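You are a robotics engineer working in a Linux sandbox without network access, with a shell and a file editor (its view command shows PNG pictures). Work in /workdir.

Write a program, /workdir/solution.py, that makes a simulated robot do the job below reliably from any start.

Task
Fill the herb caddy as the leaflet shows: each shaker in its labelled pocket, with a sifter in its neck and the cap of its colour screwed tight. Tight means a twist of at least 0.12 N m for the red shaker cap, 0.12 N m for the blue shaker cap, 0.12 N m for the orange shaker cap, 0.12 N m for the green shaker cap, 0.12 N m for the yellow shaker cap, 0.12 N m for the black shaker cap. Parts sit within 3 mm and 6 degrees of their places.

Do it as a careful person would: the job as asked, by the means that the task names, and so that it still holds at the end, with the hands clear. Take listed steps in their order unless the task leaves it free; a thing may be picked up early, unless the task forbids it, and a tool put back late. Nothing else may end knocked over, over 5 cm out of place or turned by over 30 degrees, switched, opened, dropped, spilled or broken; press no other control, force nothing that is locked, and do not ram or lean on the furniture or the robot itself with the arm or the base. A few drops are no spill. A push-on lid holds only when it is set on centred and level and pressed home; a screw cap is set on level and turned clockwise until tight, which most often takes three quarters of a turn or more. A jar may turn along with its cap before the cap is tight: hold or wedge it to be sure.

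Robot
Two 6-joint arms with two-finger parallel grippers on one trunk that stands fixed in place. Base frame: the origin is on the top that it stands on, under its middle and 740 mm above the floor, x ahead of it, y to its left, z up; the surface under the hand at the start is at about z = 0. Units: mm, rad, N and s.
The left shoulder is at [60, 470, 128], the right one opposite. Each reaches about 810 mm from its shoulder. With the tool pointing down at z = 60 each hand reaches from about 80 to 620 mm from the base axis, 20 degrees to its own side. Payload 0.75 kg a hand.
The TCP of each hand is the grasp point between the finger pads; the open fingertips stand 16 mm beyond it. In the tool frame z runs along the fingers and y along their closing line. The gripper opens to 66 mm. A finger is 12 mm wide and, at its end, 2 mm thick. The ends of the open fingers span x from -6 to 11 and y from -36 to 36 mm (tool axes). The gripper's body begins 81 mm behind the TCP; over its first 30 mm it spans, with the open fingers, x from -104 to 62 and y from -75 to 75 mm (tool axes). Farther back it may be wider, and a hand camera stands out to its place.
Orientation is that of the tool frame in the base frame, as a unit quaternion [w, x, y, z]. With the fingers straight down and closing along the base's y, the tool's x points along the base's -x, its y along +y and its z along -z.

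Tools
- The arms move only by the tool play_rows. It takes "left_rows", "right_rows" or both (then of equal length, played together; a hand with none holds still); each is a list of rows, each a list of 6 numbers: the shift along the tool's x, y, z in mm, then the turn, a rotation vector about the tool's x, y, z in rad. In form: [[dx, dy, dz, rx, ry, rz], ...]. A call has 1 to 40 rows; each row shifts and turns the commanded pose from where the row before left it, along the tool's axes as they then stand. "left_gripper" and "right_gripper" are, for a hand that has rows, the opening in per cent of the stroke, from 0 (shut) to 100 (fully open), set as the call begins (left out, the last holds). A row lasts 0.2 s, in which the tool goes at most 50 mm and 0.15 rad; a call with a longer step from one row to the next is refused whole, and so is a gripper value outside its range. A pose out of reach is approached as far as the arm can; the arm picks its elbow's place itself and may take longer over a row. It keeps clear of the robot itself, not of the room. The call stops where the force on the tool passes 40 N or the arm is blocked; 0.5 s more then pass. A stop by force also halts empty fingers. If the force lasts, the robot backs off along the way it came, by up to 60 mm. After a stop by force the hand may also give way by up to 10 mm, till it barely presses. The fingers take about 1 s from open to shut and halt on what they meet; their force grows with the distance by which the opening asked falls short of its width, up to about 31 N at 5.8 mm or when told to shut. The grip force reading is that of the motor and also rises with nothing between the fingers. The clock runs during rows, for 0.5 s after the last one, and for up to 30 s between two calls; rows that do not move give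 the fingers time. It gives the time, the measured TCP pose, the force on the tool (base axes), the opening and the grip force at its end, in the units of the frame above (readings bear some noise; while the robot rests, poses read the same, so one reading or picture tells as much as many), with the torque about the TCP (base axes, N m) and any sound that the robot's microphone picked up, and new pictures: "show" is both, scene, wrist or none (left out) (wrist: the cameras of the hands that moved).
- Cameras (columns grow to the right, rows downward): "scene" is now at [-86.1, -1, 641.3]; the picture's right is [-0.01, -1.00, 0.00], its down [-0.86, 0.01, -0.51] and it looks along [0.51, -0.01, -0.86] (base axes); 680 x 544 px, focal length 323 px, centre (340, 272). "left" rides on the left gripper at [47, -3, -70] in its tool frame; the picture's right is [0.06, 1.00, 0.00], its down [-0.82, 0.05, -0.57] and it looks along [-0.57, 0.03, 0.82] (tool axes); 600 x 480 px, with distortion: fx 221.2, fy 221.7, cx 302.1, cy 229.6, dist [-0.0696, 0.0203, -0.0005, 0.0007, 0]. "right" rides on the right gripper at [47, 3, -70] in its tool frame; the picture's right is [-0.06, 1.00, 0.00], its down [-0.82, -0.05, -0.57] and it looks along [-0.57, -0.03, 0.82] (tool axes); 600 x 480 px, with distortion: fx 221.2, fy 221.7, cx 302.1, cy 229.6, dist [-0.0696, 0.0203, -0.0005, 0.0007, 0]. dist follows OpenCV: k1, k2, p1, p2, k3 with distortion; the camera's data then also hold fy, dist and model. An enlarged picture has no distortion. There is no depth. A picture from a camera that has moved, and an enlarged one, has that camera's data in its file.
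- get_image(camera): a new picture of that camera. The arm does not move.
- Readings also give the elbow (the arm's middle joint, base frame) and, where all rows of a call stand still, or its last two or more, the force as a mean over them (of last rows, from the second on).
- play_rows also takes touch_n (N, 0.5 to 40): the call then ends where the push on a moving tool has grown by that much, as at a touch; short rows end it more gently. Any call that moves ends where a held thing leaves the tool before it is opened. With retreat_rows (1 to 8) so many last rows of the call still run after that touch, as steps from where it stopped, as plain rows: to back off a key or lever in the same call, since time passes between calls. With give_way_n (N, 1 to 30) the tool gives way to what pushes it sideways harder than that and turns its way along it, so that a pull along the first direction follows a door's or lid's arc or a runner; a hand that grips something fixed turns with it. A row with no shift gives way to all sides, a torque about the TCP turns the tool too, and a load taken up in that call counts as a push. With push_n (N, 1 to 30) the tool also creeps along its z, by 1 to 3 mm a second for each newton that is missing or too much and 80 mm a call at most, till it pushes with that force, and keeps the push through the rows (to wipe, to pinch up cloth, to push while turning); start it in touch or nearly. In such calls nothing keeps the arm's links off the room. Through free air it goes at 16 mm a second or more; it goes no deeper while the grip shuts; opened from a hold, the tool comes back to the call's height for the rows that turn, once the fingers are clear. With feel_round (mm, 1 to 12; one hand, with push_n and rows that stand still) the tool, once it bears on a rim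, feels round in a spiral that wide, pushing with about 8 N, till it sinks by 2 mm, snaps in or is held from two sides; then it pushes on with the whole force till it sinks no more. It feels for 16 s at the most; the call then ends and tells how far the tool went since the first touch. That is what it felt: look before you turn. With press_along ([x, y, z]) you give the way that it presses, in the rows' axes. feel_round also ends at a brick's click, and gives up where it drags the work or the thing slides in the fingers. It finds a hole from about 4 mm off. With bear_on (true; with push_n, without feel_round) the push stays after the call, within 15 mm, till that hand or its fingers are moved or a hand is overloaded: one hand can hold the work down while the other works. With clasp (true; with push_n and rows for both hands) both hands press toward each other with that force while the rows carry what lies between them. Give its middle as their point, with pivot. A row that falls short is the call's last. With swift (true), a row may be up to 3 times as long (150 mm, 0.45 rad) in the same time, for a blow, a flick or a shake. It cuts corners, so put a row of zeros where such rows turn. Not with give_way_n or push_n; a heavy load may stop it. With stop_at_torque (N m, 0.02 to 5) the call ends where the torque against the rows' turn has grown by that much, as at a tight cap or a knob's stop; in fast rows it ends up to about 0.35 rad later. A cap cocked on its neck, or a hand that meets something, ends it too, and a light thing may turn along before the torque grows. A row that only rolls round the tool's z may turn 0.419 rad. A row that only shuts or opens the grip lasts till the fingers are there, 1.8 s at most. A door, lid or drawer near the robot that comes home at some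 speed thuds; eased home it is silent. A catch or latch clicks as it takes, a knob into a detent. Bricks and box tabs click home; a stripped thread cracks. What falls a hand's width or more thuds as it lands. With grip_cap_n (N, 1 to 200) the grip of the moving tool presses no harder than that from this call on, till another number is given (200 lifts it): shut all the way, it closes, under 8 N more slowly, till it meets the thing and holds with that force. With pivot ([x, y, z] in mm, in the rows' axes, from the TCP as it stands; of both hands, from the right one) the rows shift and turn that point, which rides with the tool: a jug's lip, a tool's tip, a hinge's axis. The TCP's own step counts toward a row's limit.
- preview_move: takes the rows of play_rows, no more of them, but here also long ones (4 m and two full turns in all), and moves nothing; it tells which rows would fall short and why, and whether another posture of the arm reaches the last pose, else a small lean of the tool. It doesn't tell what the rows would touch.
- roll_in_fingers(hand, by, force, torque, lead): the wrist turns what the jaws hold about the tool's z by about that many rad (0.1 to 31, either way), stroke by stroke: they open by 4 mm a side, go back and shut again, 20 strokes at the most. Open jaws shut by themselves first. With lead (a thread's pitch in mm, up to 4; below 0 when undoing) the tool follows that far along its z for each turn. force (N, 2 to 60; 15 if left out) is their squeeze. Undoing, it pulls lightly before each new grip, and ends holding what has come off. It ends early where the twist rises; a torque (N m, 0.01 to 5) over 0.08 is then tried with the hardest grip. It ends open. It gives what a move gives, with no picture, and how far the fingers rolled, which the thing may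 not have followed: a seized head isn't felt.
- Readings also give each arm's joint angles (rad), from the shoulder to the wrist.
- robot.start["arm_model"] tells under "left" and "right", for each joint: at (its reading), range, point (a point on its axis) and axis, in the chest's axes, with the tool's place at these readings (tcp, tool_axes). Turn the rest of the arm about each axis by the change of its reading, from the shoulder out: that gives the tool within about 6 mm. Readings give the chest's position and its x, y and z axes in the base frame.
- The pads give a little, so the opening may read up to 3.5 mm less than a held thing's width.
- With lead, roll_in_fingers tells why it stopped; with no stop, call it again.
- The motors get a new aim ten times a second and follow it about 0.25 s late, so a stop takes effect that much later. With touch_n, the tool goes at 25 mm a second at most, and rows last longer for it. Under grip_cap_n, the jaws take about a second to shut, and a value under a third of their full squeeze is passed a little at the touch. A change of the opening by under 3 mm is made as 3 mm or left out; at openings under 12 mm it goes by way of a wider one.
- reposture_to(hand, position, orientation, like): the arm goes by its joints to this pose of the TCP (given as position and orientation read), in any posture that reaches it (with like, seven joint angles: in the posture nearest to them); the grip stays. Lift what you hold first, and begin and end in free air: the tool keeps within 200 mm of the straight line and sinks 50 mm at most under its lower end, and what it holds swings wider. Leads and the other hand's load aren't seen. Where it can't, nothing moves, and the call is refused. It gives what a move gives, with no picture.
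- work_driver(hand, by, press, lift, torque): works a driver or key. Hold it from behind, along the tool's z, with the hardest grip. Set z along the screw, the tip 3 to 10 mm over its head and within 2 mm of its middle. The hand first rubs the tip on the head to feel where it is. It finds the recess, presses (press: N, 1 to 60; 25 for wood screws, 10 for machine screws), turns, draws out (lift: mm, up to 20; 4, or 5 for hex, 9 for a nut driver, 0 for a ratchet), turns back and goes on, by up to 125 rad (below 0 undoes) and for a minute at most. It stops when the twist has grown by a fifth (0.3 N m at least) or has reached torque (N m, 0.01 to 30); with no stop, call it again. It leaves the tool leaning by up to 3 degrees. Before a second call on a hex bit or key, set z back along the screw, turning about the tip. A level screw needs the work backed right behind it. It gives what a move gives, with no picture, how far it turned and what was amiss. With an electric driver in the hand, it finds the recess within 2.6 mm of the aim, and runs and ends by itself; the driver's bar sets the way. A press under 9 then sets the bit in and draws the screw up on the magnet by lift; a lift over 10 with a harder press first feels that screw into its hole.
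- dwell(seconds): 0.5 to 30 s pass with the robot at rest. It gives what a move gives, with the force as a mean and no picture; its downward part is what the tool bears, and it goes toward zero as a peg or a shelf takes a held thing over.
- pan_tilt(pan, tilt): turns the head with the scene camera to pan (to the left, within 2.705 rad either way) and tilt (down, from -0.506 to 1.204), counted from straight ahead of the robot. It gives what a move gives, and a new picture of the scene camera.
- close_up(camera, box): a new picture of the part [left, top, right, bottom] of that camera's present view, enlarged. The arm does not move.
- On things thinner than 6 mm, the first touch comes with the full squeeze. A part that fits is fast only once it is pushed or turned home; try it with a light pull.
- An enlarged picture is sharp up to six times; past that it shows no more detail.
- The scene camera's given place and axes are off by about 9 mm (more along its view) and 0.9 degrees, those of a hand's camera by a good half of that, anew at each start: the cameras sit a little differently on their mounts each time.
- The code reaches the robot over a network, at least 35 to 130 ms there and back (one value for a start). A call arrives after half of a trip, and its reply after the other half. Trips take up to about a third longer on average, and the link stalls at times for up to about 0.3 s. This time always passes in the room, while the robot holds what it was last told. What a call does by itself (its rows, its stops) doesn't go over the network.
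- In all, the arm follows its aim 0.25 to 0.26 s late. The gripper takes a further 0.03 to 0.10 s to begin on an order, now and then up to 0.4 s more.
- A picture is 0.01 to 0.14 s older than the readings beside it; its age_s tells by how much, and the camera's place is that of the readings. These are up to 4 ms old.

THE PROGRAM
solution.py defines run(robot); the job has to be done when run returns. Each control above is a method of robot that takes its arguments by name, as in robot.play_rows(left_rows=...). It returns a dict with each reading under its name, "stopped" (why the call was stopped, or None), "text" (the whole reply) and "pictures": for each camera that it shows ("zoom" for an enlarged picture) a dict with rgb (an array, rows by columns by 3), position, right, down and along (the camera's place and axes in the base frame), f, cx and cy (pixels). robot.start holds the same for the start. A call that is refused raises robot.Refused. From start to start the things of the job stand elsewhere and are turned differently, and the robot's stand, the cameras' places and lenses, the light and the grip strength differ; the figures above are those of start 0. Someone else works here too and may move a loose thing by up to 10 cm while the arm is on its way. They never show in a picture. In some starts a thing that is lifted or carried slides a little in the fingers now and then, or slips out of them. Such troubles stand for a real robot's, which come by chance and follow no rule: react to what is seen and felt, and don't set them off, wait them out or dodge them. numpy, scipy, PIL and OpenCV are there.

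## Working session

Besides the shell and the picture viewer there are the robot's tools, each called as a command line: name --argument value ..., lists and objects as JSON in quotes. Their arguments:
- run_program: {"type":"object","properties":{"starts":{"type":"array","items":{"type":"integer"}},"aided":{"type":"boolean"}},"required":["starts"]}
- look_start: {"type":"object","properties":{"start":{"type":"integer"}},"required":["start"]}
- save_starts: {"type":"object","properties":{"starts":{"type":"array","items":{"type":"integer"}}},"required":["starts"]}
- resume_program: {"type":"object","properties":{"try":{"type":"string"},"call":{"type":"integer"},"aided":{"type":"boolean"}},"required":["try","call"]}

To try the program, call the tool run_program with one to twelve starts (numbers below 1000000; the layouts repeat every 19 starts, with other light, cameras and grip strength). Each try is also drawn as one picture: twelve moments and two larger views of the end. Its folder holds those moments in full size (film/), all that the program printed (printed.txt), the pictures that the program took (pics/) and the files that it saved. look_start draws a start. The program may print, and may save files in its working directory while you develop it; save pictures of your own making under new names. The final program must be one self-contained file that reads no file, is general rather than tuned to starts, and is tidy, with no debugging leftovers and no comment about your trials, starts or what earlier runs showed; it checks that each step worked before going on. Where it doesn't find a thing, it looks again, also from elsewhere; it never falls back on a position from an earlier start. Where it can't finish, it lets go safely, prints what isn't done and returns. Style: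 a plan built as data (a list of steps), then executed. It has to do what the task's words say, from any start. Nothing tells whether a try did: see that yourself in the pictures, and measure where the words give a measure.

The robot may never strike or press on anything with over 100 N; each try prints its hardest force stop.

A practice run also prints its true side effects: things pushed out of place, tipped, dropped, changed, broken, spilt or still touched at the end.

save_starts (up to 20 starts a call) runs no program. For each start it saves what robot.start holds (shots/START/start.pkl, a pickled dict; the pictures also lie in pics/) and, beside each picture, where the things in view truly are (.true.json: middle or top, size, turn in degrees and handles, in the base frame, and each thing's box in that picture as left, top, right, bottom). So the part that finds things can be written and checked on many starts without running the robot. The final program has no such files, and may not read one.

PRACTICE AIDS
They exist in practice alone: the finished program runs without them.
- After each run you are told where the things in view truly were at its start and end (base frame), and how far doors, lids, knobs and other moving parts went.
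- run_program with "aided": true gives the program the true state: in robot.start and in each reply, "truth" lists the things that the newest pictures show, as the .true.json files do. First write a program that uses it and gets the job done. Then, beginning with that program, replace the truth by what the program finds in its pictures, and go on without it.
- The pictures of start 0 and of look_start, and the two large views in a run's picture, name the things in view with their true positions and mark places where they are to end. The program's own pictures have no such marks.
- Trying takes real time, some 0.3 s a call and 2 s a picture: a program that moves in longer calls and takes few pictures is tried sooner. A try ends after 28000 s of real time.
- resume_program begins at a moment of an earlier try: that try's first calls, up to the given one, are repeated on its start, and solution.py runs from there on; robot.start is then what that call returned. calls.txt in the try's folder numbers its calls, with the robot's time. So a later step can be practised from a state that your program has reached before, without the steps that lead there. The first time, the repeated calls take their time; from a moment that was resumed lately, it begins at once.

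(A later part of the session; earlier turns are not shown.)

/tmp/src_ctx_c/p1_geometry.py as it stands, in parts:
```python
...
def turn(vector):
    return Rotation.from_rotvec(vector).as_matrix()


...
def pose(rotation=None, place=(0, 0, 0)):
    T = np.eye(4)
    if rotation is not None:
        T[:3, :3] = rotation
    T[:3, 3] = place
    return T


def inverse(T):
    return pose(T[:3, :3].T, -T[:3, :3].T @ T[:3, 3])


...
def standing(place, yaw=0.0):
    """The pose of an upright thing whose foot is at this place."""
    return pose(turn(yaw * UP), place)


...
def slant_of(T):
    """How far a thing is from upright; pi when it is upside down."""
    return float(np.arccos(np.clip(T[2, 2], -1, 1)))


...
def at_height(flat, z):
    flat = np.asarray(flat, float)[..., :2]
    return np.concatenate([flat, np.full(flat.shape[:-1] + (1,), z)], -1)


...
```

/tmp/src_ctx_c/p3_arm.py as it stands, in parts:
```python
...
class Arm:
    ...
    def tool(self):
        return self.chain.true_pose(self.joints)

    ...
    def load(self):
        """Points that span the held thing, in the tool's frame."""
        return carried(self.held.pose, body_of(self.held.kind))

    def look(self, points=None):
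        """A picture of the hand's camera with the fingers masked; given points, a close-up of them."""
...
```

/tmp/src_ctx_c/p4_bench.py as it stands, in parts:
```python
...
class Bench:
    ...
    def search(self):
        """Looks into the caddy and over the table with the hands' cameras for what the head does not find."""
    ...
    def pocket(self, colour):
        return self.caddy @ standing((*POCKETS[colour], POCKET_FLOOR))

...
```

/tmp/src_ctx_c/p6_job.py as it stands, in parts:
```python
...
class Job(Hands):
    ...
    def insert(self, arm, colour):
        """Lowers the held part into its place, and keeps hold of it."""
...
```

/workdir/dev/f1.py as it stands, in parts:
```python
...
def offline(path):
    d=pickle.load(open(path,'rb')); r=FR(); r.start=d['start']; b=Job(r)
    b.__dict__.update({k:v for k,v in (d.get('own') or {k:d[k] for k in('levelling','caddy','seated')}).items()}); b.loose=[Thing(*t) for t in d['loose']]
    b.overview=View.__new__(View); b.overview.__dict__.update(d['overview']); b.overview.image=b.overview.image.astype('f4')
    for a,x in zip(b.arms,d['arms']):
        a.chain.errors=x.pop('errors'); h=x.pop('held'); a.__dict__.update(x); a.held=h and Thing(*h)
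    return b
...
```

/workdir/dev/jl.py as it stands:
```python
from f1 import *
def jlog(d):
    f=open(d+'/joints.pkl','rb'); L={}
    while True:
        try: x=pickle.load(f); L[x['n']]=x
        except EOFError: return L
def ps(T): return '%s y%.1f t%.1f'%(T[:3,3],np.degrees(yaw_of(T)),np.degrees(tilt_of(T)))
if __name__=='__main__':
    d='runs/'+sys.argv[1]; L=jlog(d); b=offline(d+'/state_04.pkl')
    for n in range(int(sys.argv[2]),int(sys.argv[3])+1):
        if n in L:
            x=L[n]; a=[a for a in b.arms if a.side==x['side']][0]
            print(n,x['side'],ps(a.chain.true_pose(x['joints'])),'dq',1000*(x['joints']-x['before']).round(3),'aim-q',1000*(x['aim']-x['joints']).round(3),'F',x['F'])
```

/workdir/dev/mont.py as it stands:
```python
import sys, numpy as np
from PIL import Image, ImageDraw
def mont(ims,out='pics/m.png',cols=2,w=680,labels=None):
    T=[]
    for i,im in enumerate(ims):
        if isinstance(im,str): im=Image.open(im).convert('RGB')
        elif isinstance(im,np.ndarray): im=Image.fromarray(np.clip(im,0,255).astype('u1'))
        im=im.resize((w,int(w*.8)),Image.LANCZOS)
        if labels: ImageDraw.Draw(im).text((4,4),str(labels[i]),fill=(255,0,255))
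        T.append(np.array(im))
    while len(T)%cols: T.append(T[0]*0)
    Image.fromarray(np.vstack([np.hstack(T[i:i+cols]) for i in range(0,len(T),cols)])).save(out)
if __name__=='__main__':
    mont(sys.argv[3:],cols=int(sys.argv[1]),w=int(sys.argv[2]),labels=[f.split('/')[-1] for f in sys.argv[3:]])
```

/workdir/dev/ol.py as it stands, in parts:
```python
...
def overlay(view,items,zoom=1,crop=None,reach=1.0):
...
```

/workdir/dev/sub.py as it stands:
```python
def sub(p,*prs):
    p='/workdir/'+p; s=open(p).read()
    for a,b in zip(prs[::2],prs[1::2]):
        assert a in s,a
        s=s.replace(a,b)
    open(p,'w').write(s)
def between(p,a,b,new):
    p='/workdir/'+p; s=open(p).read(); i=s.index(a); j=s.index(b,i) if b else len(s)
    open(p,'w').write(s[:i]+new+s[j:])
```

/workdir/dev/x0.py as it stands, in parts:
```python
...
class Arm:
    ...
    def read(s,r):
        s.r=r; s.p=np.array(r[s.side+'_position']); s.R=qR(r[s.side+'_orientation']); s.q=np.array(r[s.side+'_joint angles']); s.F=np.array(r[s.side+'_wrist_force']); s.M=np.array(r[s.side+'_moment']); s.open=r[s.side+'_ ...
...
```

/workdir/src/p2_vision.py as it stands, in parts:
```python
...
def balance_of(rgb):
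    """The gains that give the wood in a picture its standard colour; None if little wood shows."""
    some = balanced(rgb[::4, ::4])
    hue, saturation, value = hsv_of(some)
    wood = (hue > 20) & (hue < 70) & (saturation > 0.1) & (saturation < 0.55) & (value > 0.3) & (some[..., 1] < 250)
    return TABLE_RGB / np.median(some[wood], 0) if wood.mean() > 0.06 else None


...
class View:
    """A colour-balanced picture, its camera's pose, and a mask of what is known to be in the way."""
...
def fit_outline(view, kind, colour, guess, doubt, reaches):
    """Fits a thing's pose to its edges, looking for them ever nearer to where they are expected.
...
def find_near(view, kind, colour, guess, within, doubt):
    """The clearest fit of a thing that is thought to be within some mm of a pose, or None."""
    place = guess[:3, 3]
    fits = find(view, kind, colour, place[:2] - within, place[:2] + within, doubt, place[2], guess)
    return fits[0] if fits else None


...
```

View /workdir/pics/m.png

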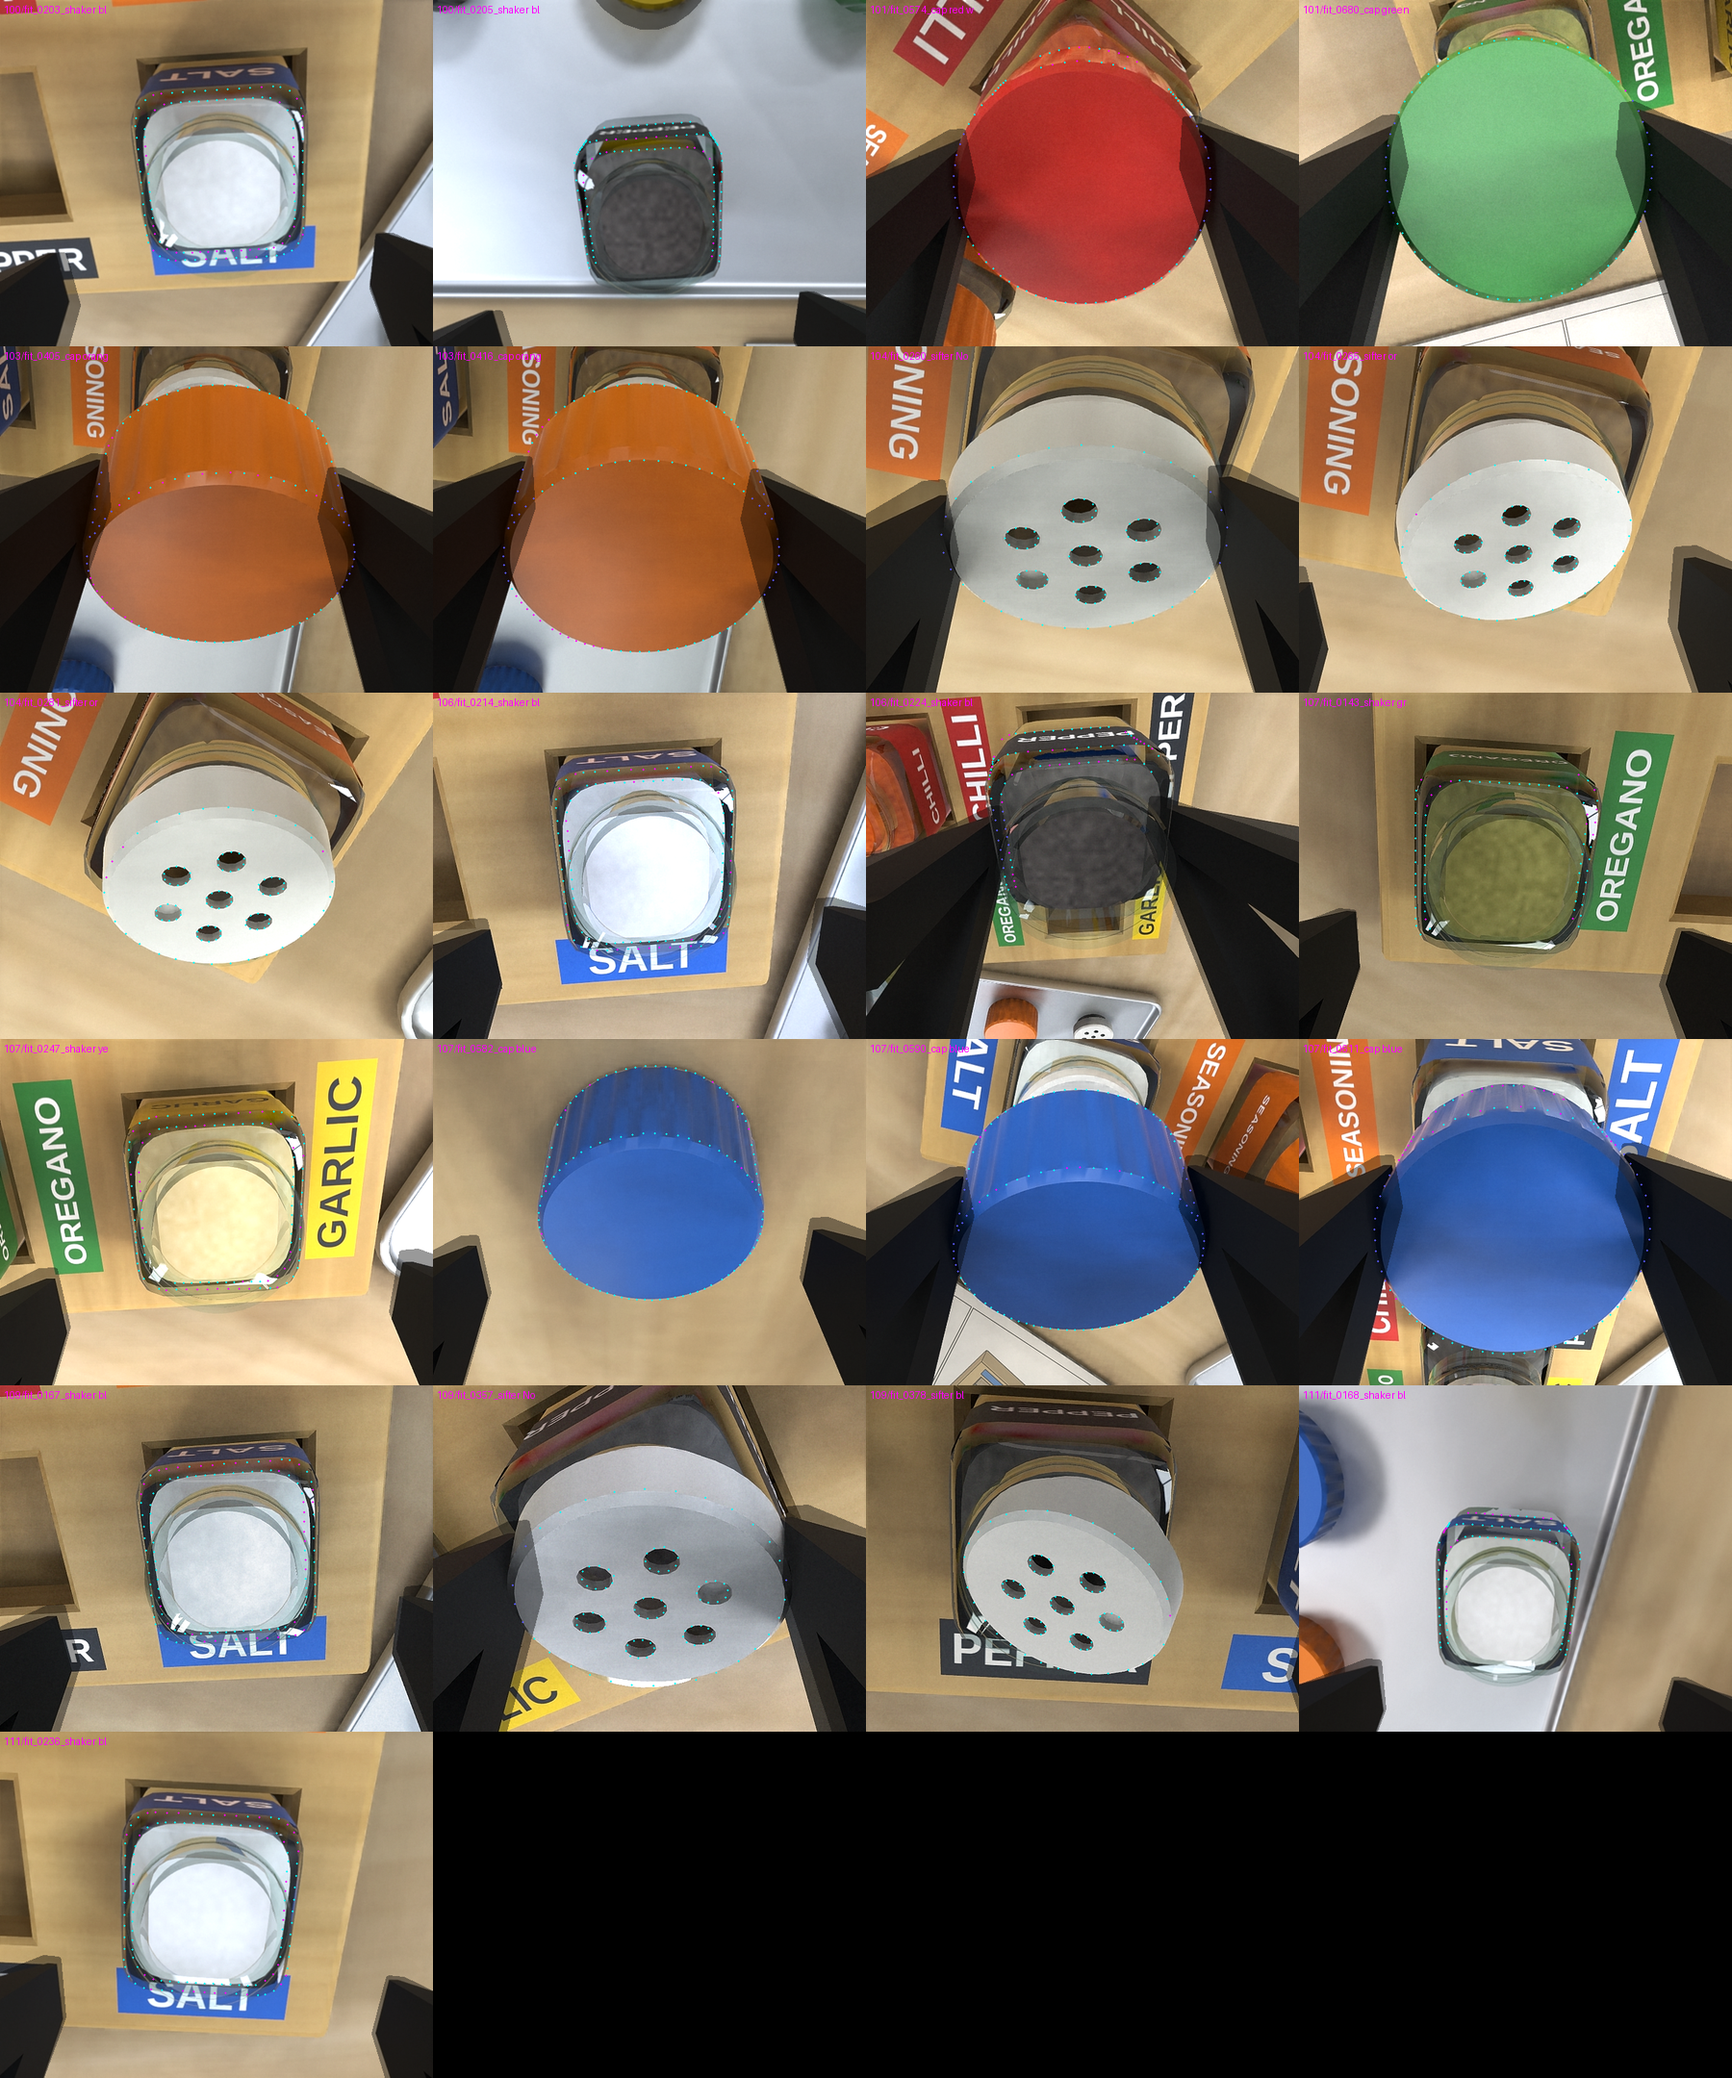

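```bash
cd /workdir && for d in runs/034_*; do echo -n "${d: -3}: "; grep -A2 'see cap.*w20' $d/out.txt | grep -v '^--' | python3 -c "
import sys,re
for l in sys.stdin:
    if 'w20' in l: m=re.search(r'cap (\w+).* (s[\d.]+|NONE)',l); print(' |',m[1][:3],m[2],end='')
    elif 'examine' in l: print(' sl',re.search(r'slant (\d+)',l)[1],end='')
    elif 'w8' in l: m=re.search(r' (s[\d.]+|NONE)',l); print('',m[1],end='')
print()"; done; sed -n '/STEP 19/,+24p' runs/034_start107/out.txt | cut -c1-130
```

```text
100:  | ora s1.00 sl 4 s0.81 | ora s0.91 sl 1 s0.99 | ora s0.91 sl 2 s0.98 | red s0.99 sl 5 s0.84 | gre s0.89 sl 2 s0.91 | gre s1.00 sl 3 s0.77 | blu s1.00 sl 4 s0.93 | blu s1.00 sl 6 s0.83 | bla s0.96 sl 1 s0.94 | yel s0.94 sl 6 s0.92 | yel s0.87 sl 1 s0.92
101:  | ora s0.82 sl 4 s0.78 | red s0.90 sl 2 s0.93 | red s0.87 sl 3 s0.88 | red s1.00 sl 7 s0.87 | red s0.90 sl 2 s0.92 | gre s0.89 sl 1 s0.87 | gre s1.00 sl 7 s0.76 | gre s0.84 sl 5 s0.78 | blu s0.89 sl 1 s0.85 | bla s0.84 sl 1 s0.96 | bla s1.00 sl 3 s0.92 | yel s0.87 sl 1 s0.86 | yel s0.97 sl 2 s0.87
102:  | ora s1.00 sl 4 s0.76 | red s0.93 sl 2 s0.92 | gre s0.84 sl 1 s0.88 | blu s0.96 sl 4 s0.93 | bla s0.91 sl 2 s0.93 | bla s0.96 sl 7 s0.89 | bla NONE | bla NONE | bla NONE | bla s0.85 sl 73 s0.97
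103:  | ora s0.85 sl 22 s0.52 | red s0.93 sl 1 s0.94 | gre s0.96 sl 3 s0.85 | blu s0.88 sl 1 s0.91 | bla s1.00 sl 1 s0.86 | bla s0.80 sl 1 s0.87 | yel s1.00 sl 4 s0.86
104: 
105: 
106: 
107:  | ora s0.83 sl 1 s0.81 | red s0.89 sl 6 s0.90 | gre s0.94 sl 5 s0.90 | blu s0.92 sl 1 s0.90 | blu s0.83 sl 23 s0.53 | bla s1.00 sl 1 s0.98 | yel s0.93 sl 5 s0.89 | yel s0.97 sl 1 s0.99
108: 
109: 
110:  | ora s0.99 sl 6 s0.82 | ora s0.93 sl 1 s0.92 | red s0.98 sl 5 s0.88 | red s0.92 sl 4 s0.86 | gre s0.90 sl 28 s0.74 | gre s0.83 sl 17 s0.69 | gre s1.00 sl 7 s0.78 | blu s0.92 sl 1 s0.90 | blu s0.86 sl 21 s0.76 | bla s0.99 sl 1 s0.95 | yel s0.86 sl 1 s0.88 | yel s1.00 sl 2 s0.99
111: 
STEP 19 screw the blue cap tight call 562 t 891.0 real 1217
      see cap blue w20 [-1.6 -1.1  3.7 -1.  -0.6  1.4] s0.92 n77 #565
    examine ('[375.2 276.5  16.6]', 'slant 1') #564-565
      see cap blue w8 [ 0.   0.1 -0.8  1.2 -0.4  0.9] s0.90 n86 #567
    pick ('left', 'cap', 'blue', '[377.  277.5   1.8] y-0.2 t0.3', 41.6) #562-570
      see cap blue w8 [ 0.9 -1.9 -1.4  1.   0.1  3.3] s0.61 n47 #572
    check_held [-1.6  0.9 21.7] y10.5 t0.9 p-1 #571-572
    touch_down ('[158.1  64.2  11.3]', 'slant 0', 'pitch -1', '[-1.9 -0.8 -0.8 -0.2 -0.1 -0.4]') #572-574
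    set_down [158.1  64.1   0. ] y-100.9 t0.0 #570-577
      see cap blue w20 [-0.7  0.4  0.8  2.   0.4 -8.9] s0.83 n70 #580
    examine ('[157.6  65.4  18.4]', 'slant 23') #579-580
      see cap blue w8 [-0.3 -3.7 -7.6 -6.8  2.8 -2.3] s0.53 n54 #582
    pick ('right', 'cap', 'blue', '[158.1  64.1   0. ] y-100.9 t0.0', 42.0) #577-586
    check_caddy [ 0.1 -0.1  0.1 -0.1] #587-588
      see shaker blue w2 [ 0.2  0.1  0.1  0.3 -0.1 -0.2] s0.55 n42 #589
      see cap blue w8 [ 2.2  1.5 -3.2 -0.4  0.5 -1.8] s0.61 n48 #590
    check_held [-2.  -0.4 25. ] y168.5 t0.5 p-0 #589-590
    lower (False, '[ 0.7  1.7 13.6  0.6 -0.5]', 'r551') #591-595
    check_caddy [-0.   0.1  0.2  0. ] #598-599
      see shaker blue w2 [ 0.1  0.  -0.3  0.4 -0.1  0. ] s0.60 n47 #600
      see cap blue w8 [-0.8 -0.2  2.8 -3.2  3.3  0. ] s0.90 n69 #601
    check_held [-1.4 -0.  22.2] y168.5 t5.1 p-5 #600-601
    FEEL 608 ['the right tool went since the first touch: [-0.5, 0.1, -12.8]']
    !! 608 stopped in row 3 (right hand): it sank and bears again, or is held from two sides; the commanded pose is now the measur
      see cap blue w8 [-5.2 -3.4 -1.5 -0.8 -0.2 -0.2] s0.64 n54 #611
```

```bash
cd /workdir && cat > dev/h1.py <<'P'
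# dataset of close-ups from a dev run's log
from jl import *
import re
def build(d,kind):
    L=jlog(d); lines=open(d+'/out.txt').read().split('\n'); out=[]; b=None; place=None
    for i,l in enumerate(lines):
        if l.startswith('STEP'):
            k=int(l.split()[1]); f=d+'/state_%02d.pkl'%k
            if k>3 and os.path.exists(f): b=offline(f)
        m=re.match(r'      see %s (\w+) w(\d+) (.*) #(\d+)'%kind,l)
        if not m or b is None or 'NONE' in l or m[2]=='2': continue
        n=int(m[4]); colour=None if kind=='sifter' else m[1]; nxt=lines[i+1].strip(); num=lambda s:np.array(re.search(r'\[([^\]]*)\]',s)[1].split(),float)
        x=L[max(k for k in L if k<n)]; a=[a for a in b.arms if a.side==x['side']][0]; a.joints=x['joints'].copy()
        pic=load(d+'/pics/%03d_zoom.png'%n); full=[f for f in sorted(glob.glob(d+'/pics/*_%s.png'%a.side),key=lambda f:int(f.split('/')[-1].split('_')[0])) if int(f.split('/')[-1].split('_')[0])<n][-3:]
        for f in full:
            g=balance_of(load(f)['rgb']); a.gains=a.gains if g is None else g
        a.opening=[float(re.search(r'op ([\d.]+)',q)[1]) for q in open(d+'/moves.txt') if q.split()[0].isdigit() and int(q.split()[0])<n and ' '+a.side in q][-1]
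        a.robot.close_up=lambda **k:{'pictures':{'zoom':pic}}
        v=a.look(np.zeros((2,3)))
        if nxt.startswith('examine'): place=num(nxt); typ='examine'; T=standing(at_height(place,2))
        elif nxt.startswith('check_held'):
            typ='held'; p=np.radians(float(re.search(r' p(-?\d+)',nxt)[1])); T=a.tool@pose(turn([0,-p,0])@DOWN,num(nxt))
        elif nxt.startswith('confirm'): typ='confirm'; T=b.pocket(m[1])@standing(num(nxt))
        elif nxt.startswith('pick') : typ='sight'; T=standing(at_height(place,2))
        else: continue
        out.append(dict(name='%s:%d'%(d[-3:],n),type=typ,kind=kind,colour=colour,guess=T,tool=a.tool,view={**v.__dict__,'maps':{},'image':v.image.astype('f2'),'clear':v.clear.astype('u1')}))
    return out
if __name__=='__main__':
    D=[x for d in sorted(glob.glob('runs/%s_*'%sys.argv[1])) for x in build(d,sys.argv[2])]
    pickle.dump(D,open('/tmp/%s_%s.pkl'%tuple(sys.argv[1:3]),'wb')); print(len(D),[(t,sum(x['type']==t for x in D)) for t in('examine','sight','held','confirm')])
P
python3 dev/h1.py 034 cap; ls -la /tmp/034_cap.pkl
```

```text
Traceback (most recent call last):
  File "/workdir/dev/h1.py", line 29, in <module>
    D=[x for d in sorted(glob.glob('runs/%s_*'%sys.argv[1])) for x in build(d,sys.argv[2])]
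                                                                      ~~~~~^^^^^^^^^^^^^^^
  File "/workdir/dev/h1.py", line 14, in build
    pic=load(d+'/pics/%03d_zoom.png'%n); full=[f for f in sorted(glob.glob(d+'/pics/*_%s.png'%a.side),key=lambda f:int(f.split('/')[-1].split('_')[0])) if int(f.split('/')[-1].split('_')[0])<n][-3:]
  File "/workdir/dev/ol.py", line 8, in load
    d=json.load(open(f[:-4]+'.json')); d['rgb']=np.array(Image.open(f).convert('RGB')); return d
                ~~~~^^^^^^^^^^^^^^^^
FileNotFoundError: [Errno 2] No such file or directory: 'runs/034_start100/pics/405_zoom.json'
ls: cannot access '/tmp/034_cap.pkl': No such file or directory
```

```bash
cd /workdir && ls runs/034_start100/pics/*.png | wc -l; ls runs/034_start100/pics/*.png | sed 's/.*\///' | tail -12 | tr '\n' ' '; grep -c 'close_up\|get_image' runs/034_start100/calls.txt; grep -n 'close_up' runs/034_start100/calls.txt | sed -n '1,8p;100,104p'; tail -3 runs/034_start100/printed.txt
```

```text
225
836_zoom.png 844_zoom.png 846_zoom.png 854_left.png 855_zoom.png 856_zoom.png 866_zoom.png 872_left.png 873_zoom.png 876_zoom.png 893_left.png 894_zoom.png 222
6:6 9.3 s close_up
7:7 9.8 s close_up
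8:8 9.9 s close_up
59:59 113.8 s close_up
61:61 115.0 s close_up
67:67 128.1 s close_up
79:79 139.7 s close_up
93:93 159.7 s close_up
533:533 803.0 s close_up
540:540 810.9 s close_up
547:547 827.3 s close_up
550:550 832.6 s close_up
573:573 862.6 s close_up
```

```bash
cd /workdir && sed -i "s/%03d_zoom.png'%n)/%03d_zoom.png'%(n+1))/" dev/h1.py && python3 dev/h1.py 034 cap; ls -la /tmp/034_cap.pkl; cat > dev/h2.py <<'P'
from ol import *
import ol
def data(f): 
    D=pickle.load(open(f,'rb'))
    for d in D:
        v=View.__new__(View); v.__dict__.update(d['view']); d['view']=v
    return D
def live(d):
    v=copy.copy(d['view']); v.image=v.image.astype('f4'); v.clear=v.clear.astype('f4'); v.maps={}; return v
D=data('/tmp/034_cap.pkl')
def job(i):
    d=D[i]; v=live(d); G=d['guess']; typ=d['type']
    if typ=='held':
        seat=inverse(d['tool'])@G; G=d['tool']@pose(DOWN,seat[:3,3]*[1,0,1])
    f=ol.find_near(v,'cap',d['colour'],G,8,IN_HAND if typ=='held' else STANDING)
    if f is None: return None
    g=fit_outline(v,'cap',d['colour'],f.pose,(8,8,8,.2,.2,.2),(1.5,1.2,1,.8))
    base=d['tool']@pose(DOWN) if typ=='held' else np.eye(4)
    return f,g,inverse(base)@f.pose,inverse(base)@g.pose
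def report(show=None):
    from multiprocessing import Pool
    R=Pool(2).map(job,range(len(D)))
    for typ in('examine','sight','held','confirm'):
        for blk in(0,1):
            I=[i for i,d in enumerate(D) if d['type']==typ and (d['colour']=='black')==blk]; J=[i for i in I if R[i]]
            P=lambda x,q=(5,25,50,75,95):np.percentile(x,q).round(2)
            print(typ,'black' if blk else '',len(J),'/',len(I),'seen',P([R[i][0].seen for i in J],(0,10,50)),'free: tilt',P([np.degrees(slant_of(R[i][3])) for i in J],(50,75,95)),'shift',P([np.linalg.norm(R[i][2][:3,3]-R[i][3][:3,3]) for i in J],(50,75,95)),'z',P([R[i][3][2,3] for i in J],(5,50,95)),*(['y',P([R[i][2][1,3] for i in J],(5,50,95))] if typ=='held' else []))
    if show:
        I=sorted([i for i,d in enumerate(D) if d['type']==show and R[i]],key=lambda i:R[i][0].seen)[:12]
        mont([overlay(live(D[i]),[('cap',D[i]['colour'],R[i][0].pose)],crop=1.15) for i in I],cols=4,w=480,labels=['%s %.2f'%(D[i]['name'],R[i][0].seen) for i in I])
    return R
if __name__=='__main__': report(*sys.argv[1:])
P
python3 dev/h2.py sight
```

```text
Traceback (most recent call last):
  File "/workdir/dev/h1.py", line 29, in <module>
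    D=[x for d in sorted(glob.glob('runs/%s_*'%sys.argv[1])) for x in build(d,sys.argv[2])]
                                                                      ~~~~~^^^^^^^^^^^^^^^
  File "/workdir/dev/h1.py", line 14, in build
    pic=load(d+'/pics/%03d_zoom.png'%(n+1)); full=[f for f in sorted(glob.glob(d+'/pics/*_%s.png'%a.side),key=lambda f:int(f.split('/')[-1].split('_')[0])) if int(f.split('/')[-1].split('_')[0])<n][-3:]
  File "/workdir/dev/ol.py", line 8, in load
    d=json.load(open(f[:-4]+'.json')); d['rgb']=np.array(Image.open(f).convert('RGB')); return d
                ~~~~^^^^^^^^^^^^^^^^
FileNotFoundError: [Errno 2] No such file or directory: 'runs/034_start100/pics/406_zoom.json'
ls: cannot access '/tmp/034_cap.pkl': No such file or directory
Traceback (most recent call last):
  File "/workdir/dev/h2.py", line 10, in <module>
    D=data('/tmp/034_cap.pkl')
  File "/workdir/dev/h2.py", line 4, in data
    D=pickle.load(open(f,'rb'))
                  ~~~~^^^^^^^^
FileNotFoundError: [Errno 2] No such file or directory: '/tmp/034_cap.pkl'
```

View /workdir/pics/m.png

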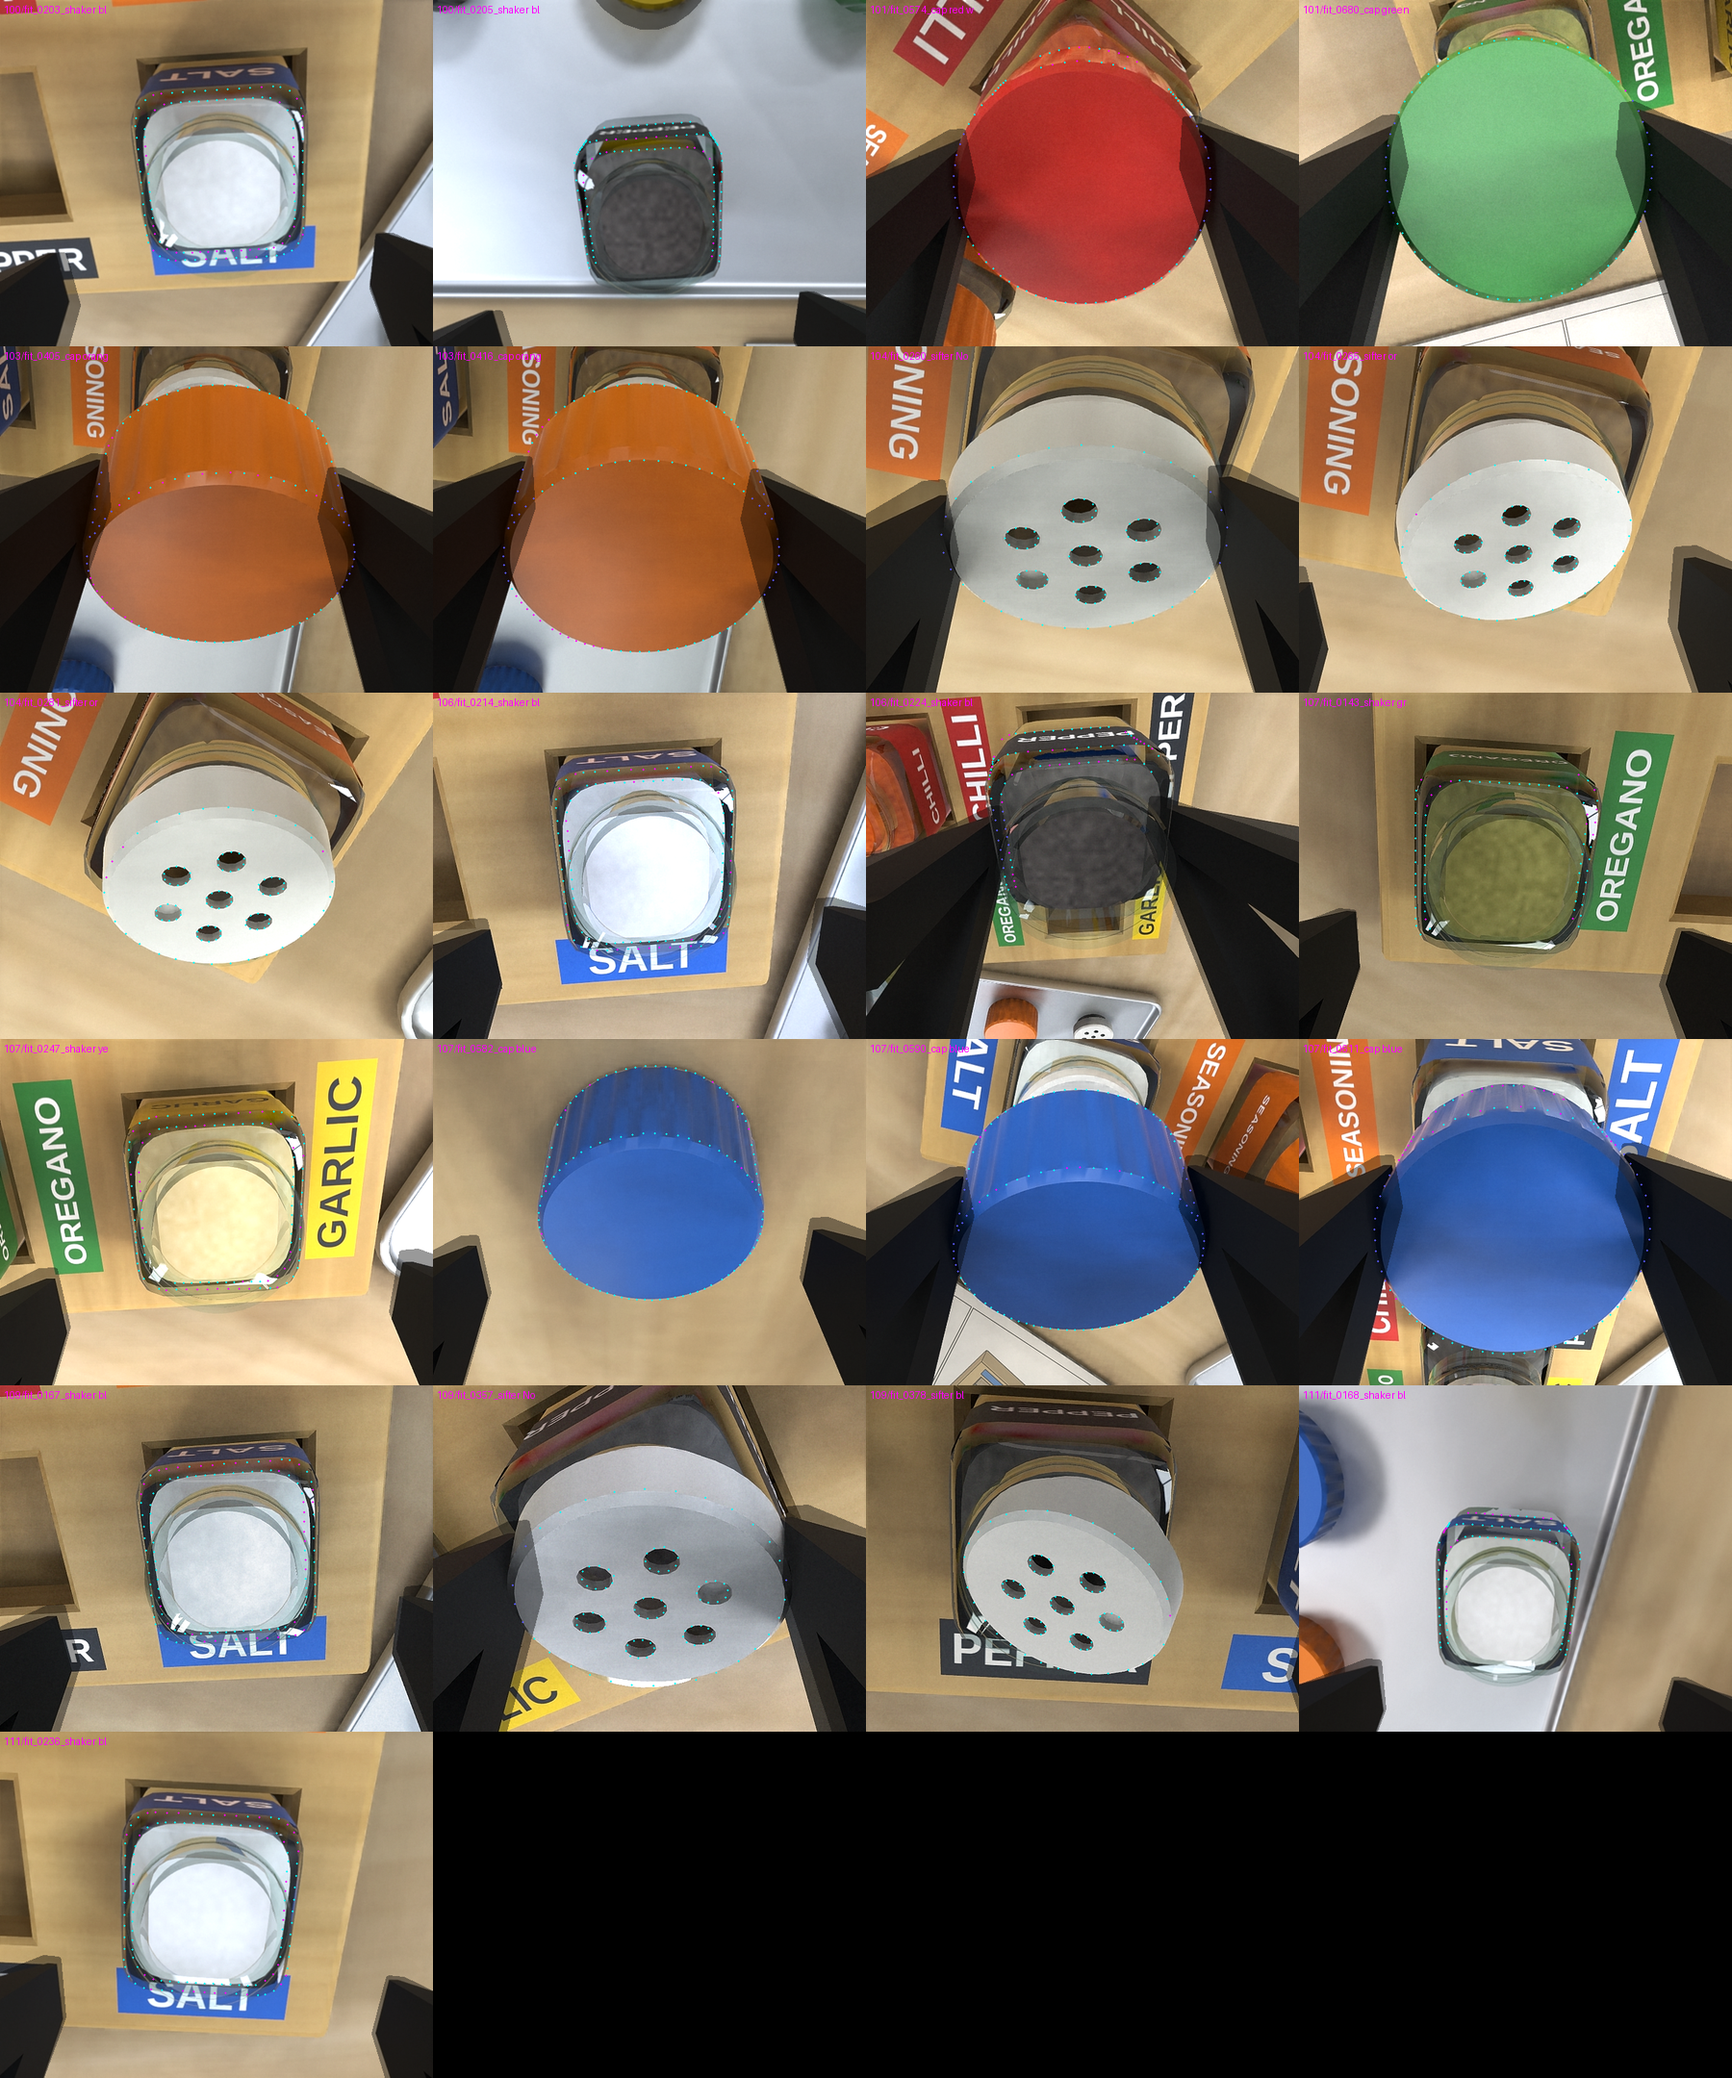

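```bash
cd /workdir && ls runs/034_start100/pics/*.png | sed 's/.*\///; s/.png//' | sed -n '1,40p;100,108p' | tr '\n' ' '; echo; grep 'close_up\|get_image' runs/034_start100/calls.txt | awk '{printf "%s:%s ",$1,substr($4,1,1)}' | cut -d' ' -f1-37,97-105; grep -m3 'see ' runs/034_start100/out.txt; tail -1 runs/034_start100/calls.txt; tail -1 runs/034_start100/moves.txt | cut -c1-40
```

```text
000_left 000_right 000_scene 006_scene 007_zoom 008_zoom 009_zoom 012_right 014_right 017_right 019_right 022_right 024_right 027_right 029_right 033_left 036_left 038_left 041_left 044_left 046_left 049_left 051_left 054_left 056_left 070_left 074_zoom 076_zoom 082_right 083_zoom 095_right 096_zoom 111_right 112_zoom 115_zoom 117_zoom 124_zoom 133_zoom 135_zoom 141_left 367_zoom 371_zoom 373_zoom 379_right 380_zoom 381_zoom 386_zoom 390_right 391_zoom 
5:g 6:c 7:c 8:c 10:g 12:g 14:g 16:g 18:g 20:g 22:g 24:g 27:g 29:g 31:g 33:g 35:g 37:g 39:g 41:g 43:g 45:g 56:g 59:c 61:c 66:g 67:c 78:g 79:c 92:g 93:c 95:c 97:c 103:c 111:c 113:c 118:g 329:c 332:c 334:c 340:g 341:c 342:c 347:c 351:g 352:c
      see shaker orange w20 [-1.5 -0.5  1.8 -0.  -0.1  0.8] s0.78 n87 #59
      see shaker orange w8 [ 0.1  0.   0.   0.1 -0.1 -0.5] s0.82 n91 #61
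      see shaker orange w8 [ 0.6 -1.1 -0.5 -0.3 -0.1  0. ] s0.82 n66 #67
839 1334.9 s play_rows
839 1334.9 play left 21 {} [298.1, 402.2
```

```bash
cd /workdir && python3 - <<'P'
import sys; sys.path.insert(0,'dev')
from sub import *
sub('dev/h1.py',"    L=jlog(d); lines","    P=pictures(d); L=jlog(d); lines",
"def build(","""def pictures(d):
    fs=sorted(glob.glob(d+'/pics/*.png'),key=lambda f:int(f.split('/')[-1].split('_')[0]))[3:]
    return dict(zip([int(l.split()[0]) for l in open(d+'/calls.txt') if 'close_up' in l or 'get_image' in l],fs))
def build(""")
between('dev/h1.py',"        pic=load(","        for f in full","        pic=load(P[n]); full=[f for k,f in P.items() if k<n and f.endswith(a.side+'.png')][-3:]\n")
P
python3 dev/h1.py 034 cap && python3 dev/h2.py sight
```

```text
Traceback (most recent call last):
  File "/workdir/dev/h1.py", line 32, in <module>
    D=[x for d in sorted(glob.glob('runs/%s_*'%sys.argv[1])) for x in build(d,sys.argv[2])]
                                                                      ~~~~~^^^^^^^^^^^^^^^
  File "/workdir/dev/h1.py", line 12, in build
    if k>3 and os.path.exists(f): b=offline(f)
                                    ~~~~~~~^^^
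  File "/workdir/dev/f1.py", line 5, in offline
    d=pickle.load(open(path,'rb')); r=FR(); r.start=d['start']; b=Job(r)
EOFError: Ran out of input
```

```bash
cd /workdir && sed -i 's/if k>3 and os.path.exists(f): b=offline(f)/if k>3 and os.path.exists(f) and os.path.getsize(f)>1e5: b=offline(f)/' dev/h1.py && python3 dev/h1.py 034 cap && python3 dev/h2.py sight
```

```text
298 [('examine', 58), ('sight', 56), ('held', 115), ('confirm', 69)]
examine  48 / 48 seen [0.54 0.73 0.82] free: tilt [1.64 2.09 3.28] shift [1.04 1.96 3.37] z [1.23 4.82 7.87]
examine black 9 / 10 seen [0.78 0.82 0.88] free: tilt [1.36 1.46 1.89] shift [0.97 1.21 2.1 ] z [-0.48  4.56  6.67]
sight  45 / 47 seen [0.56 0.69 0.82] free: tilt [1.56 1.8  2.2 ] shift [0.45 0.68 1.66] z [-0.45  3.37  5.47]
sight black 9 / 9 seen [0.53 0.72 0.84] free: tilt [1.49 1.84 2.15] shift [0.4  0.45 0.89] z [-0.63  3.48  5.23]
held  99 / 99 seen [0.48 0.65 0.79] free: tilt [2.02 3.72 8.68] shift [0.48 1.12 3.29] z [-23.52 -20.23 -17.86] y [-0.96  0.03  1.39]
held black 16 / 16 seen [0.6  0.63 0.72] free: tilt [1.21 2.18 3.03] shift [0.97 2.04 3.14] z [-22.4  -20.8  -18.58] y [-0.81  0.11  0.88]
confirm  58 / 58 seen [0.64 0.71 0.84] free: tilt [1.5  1.85 3.12] shift [0.41 0.92 2.25] z [75.07 77.32 79.1 ]
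confirm black 10 / 11 seen [0.62 0.62 0.71] free: tilt [2.19 3.5  4.88] shift [1.53 2.66 3.96] z [74.9  77.54 82.65]
```

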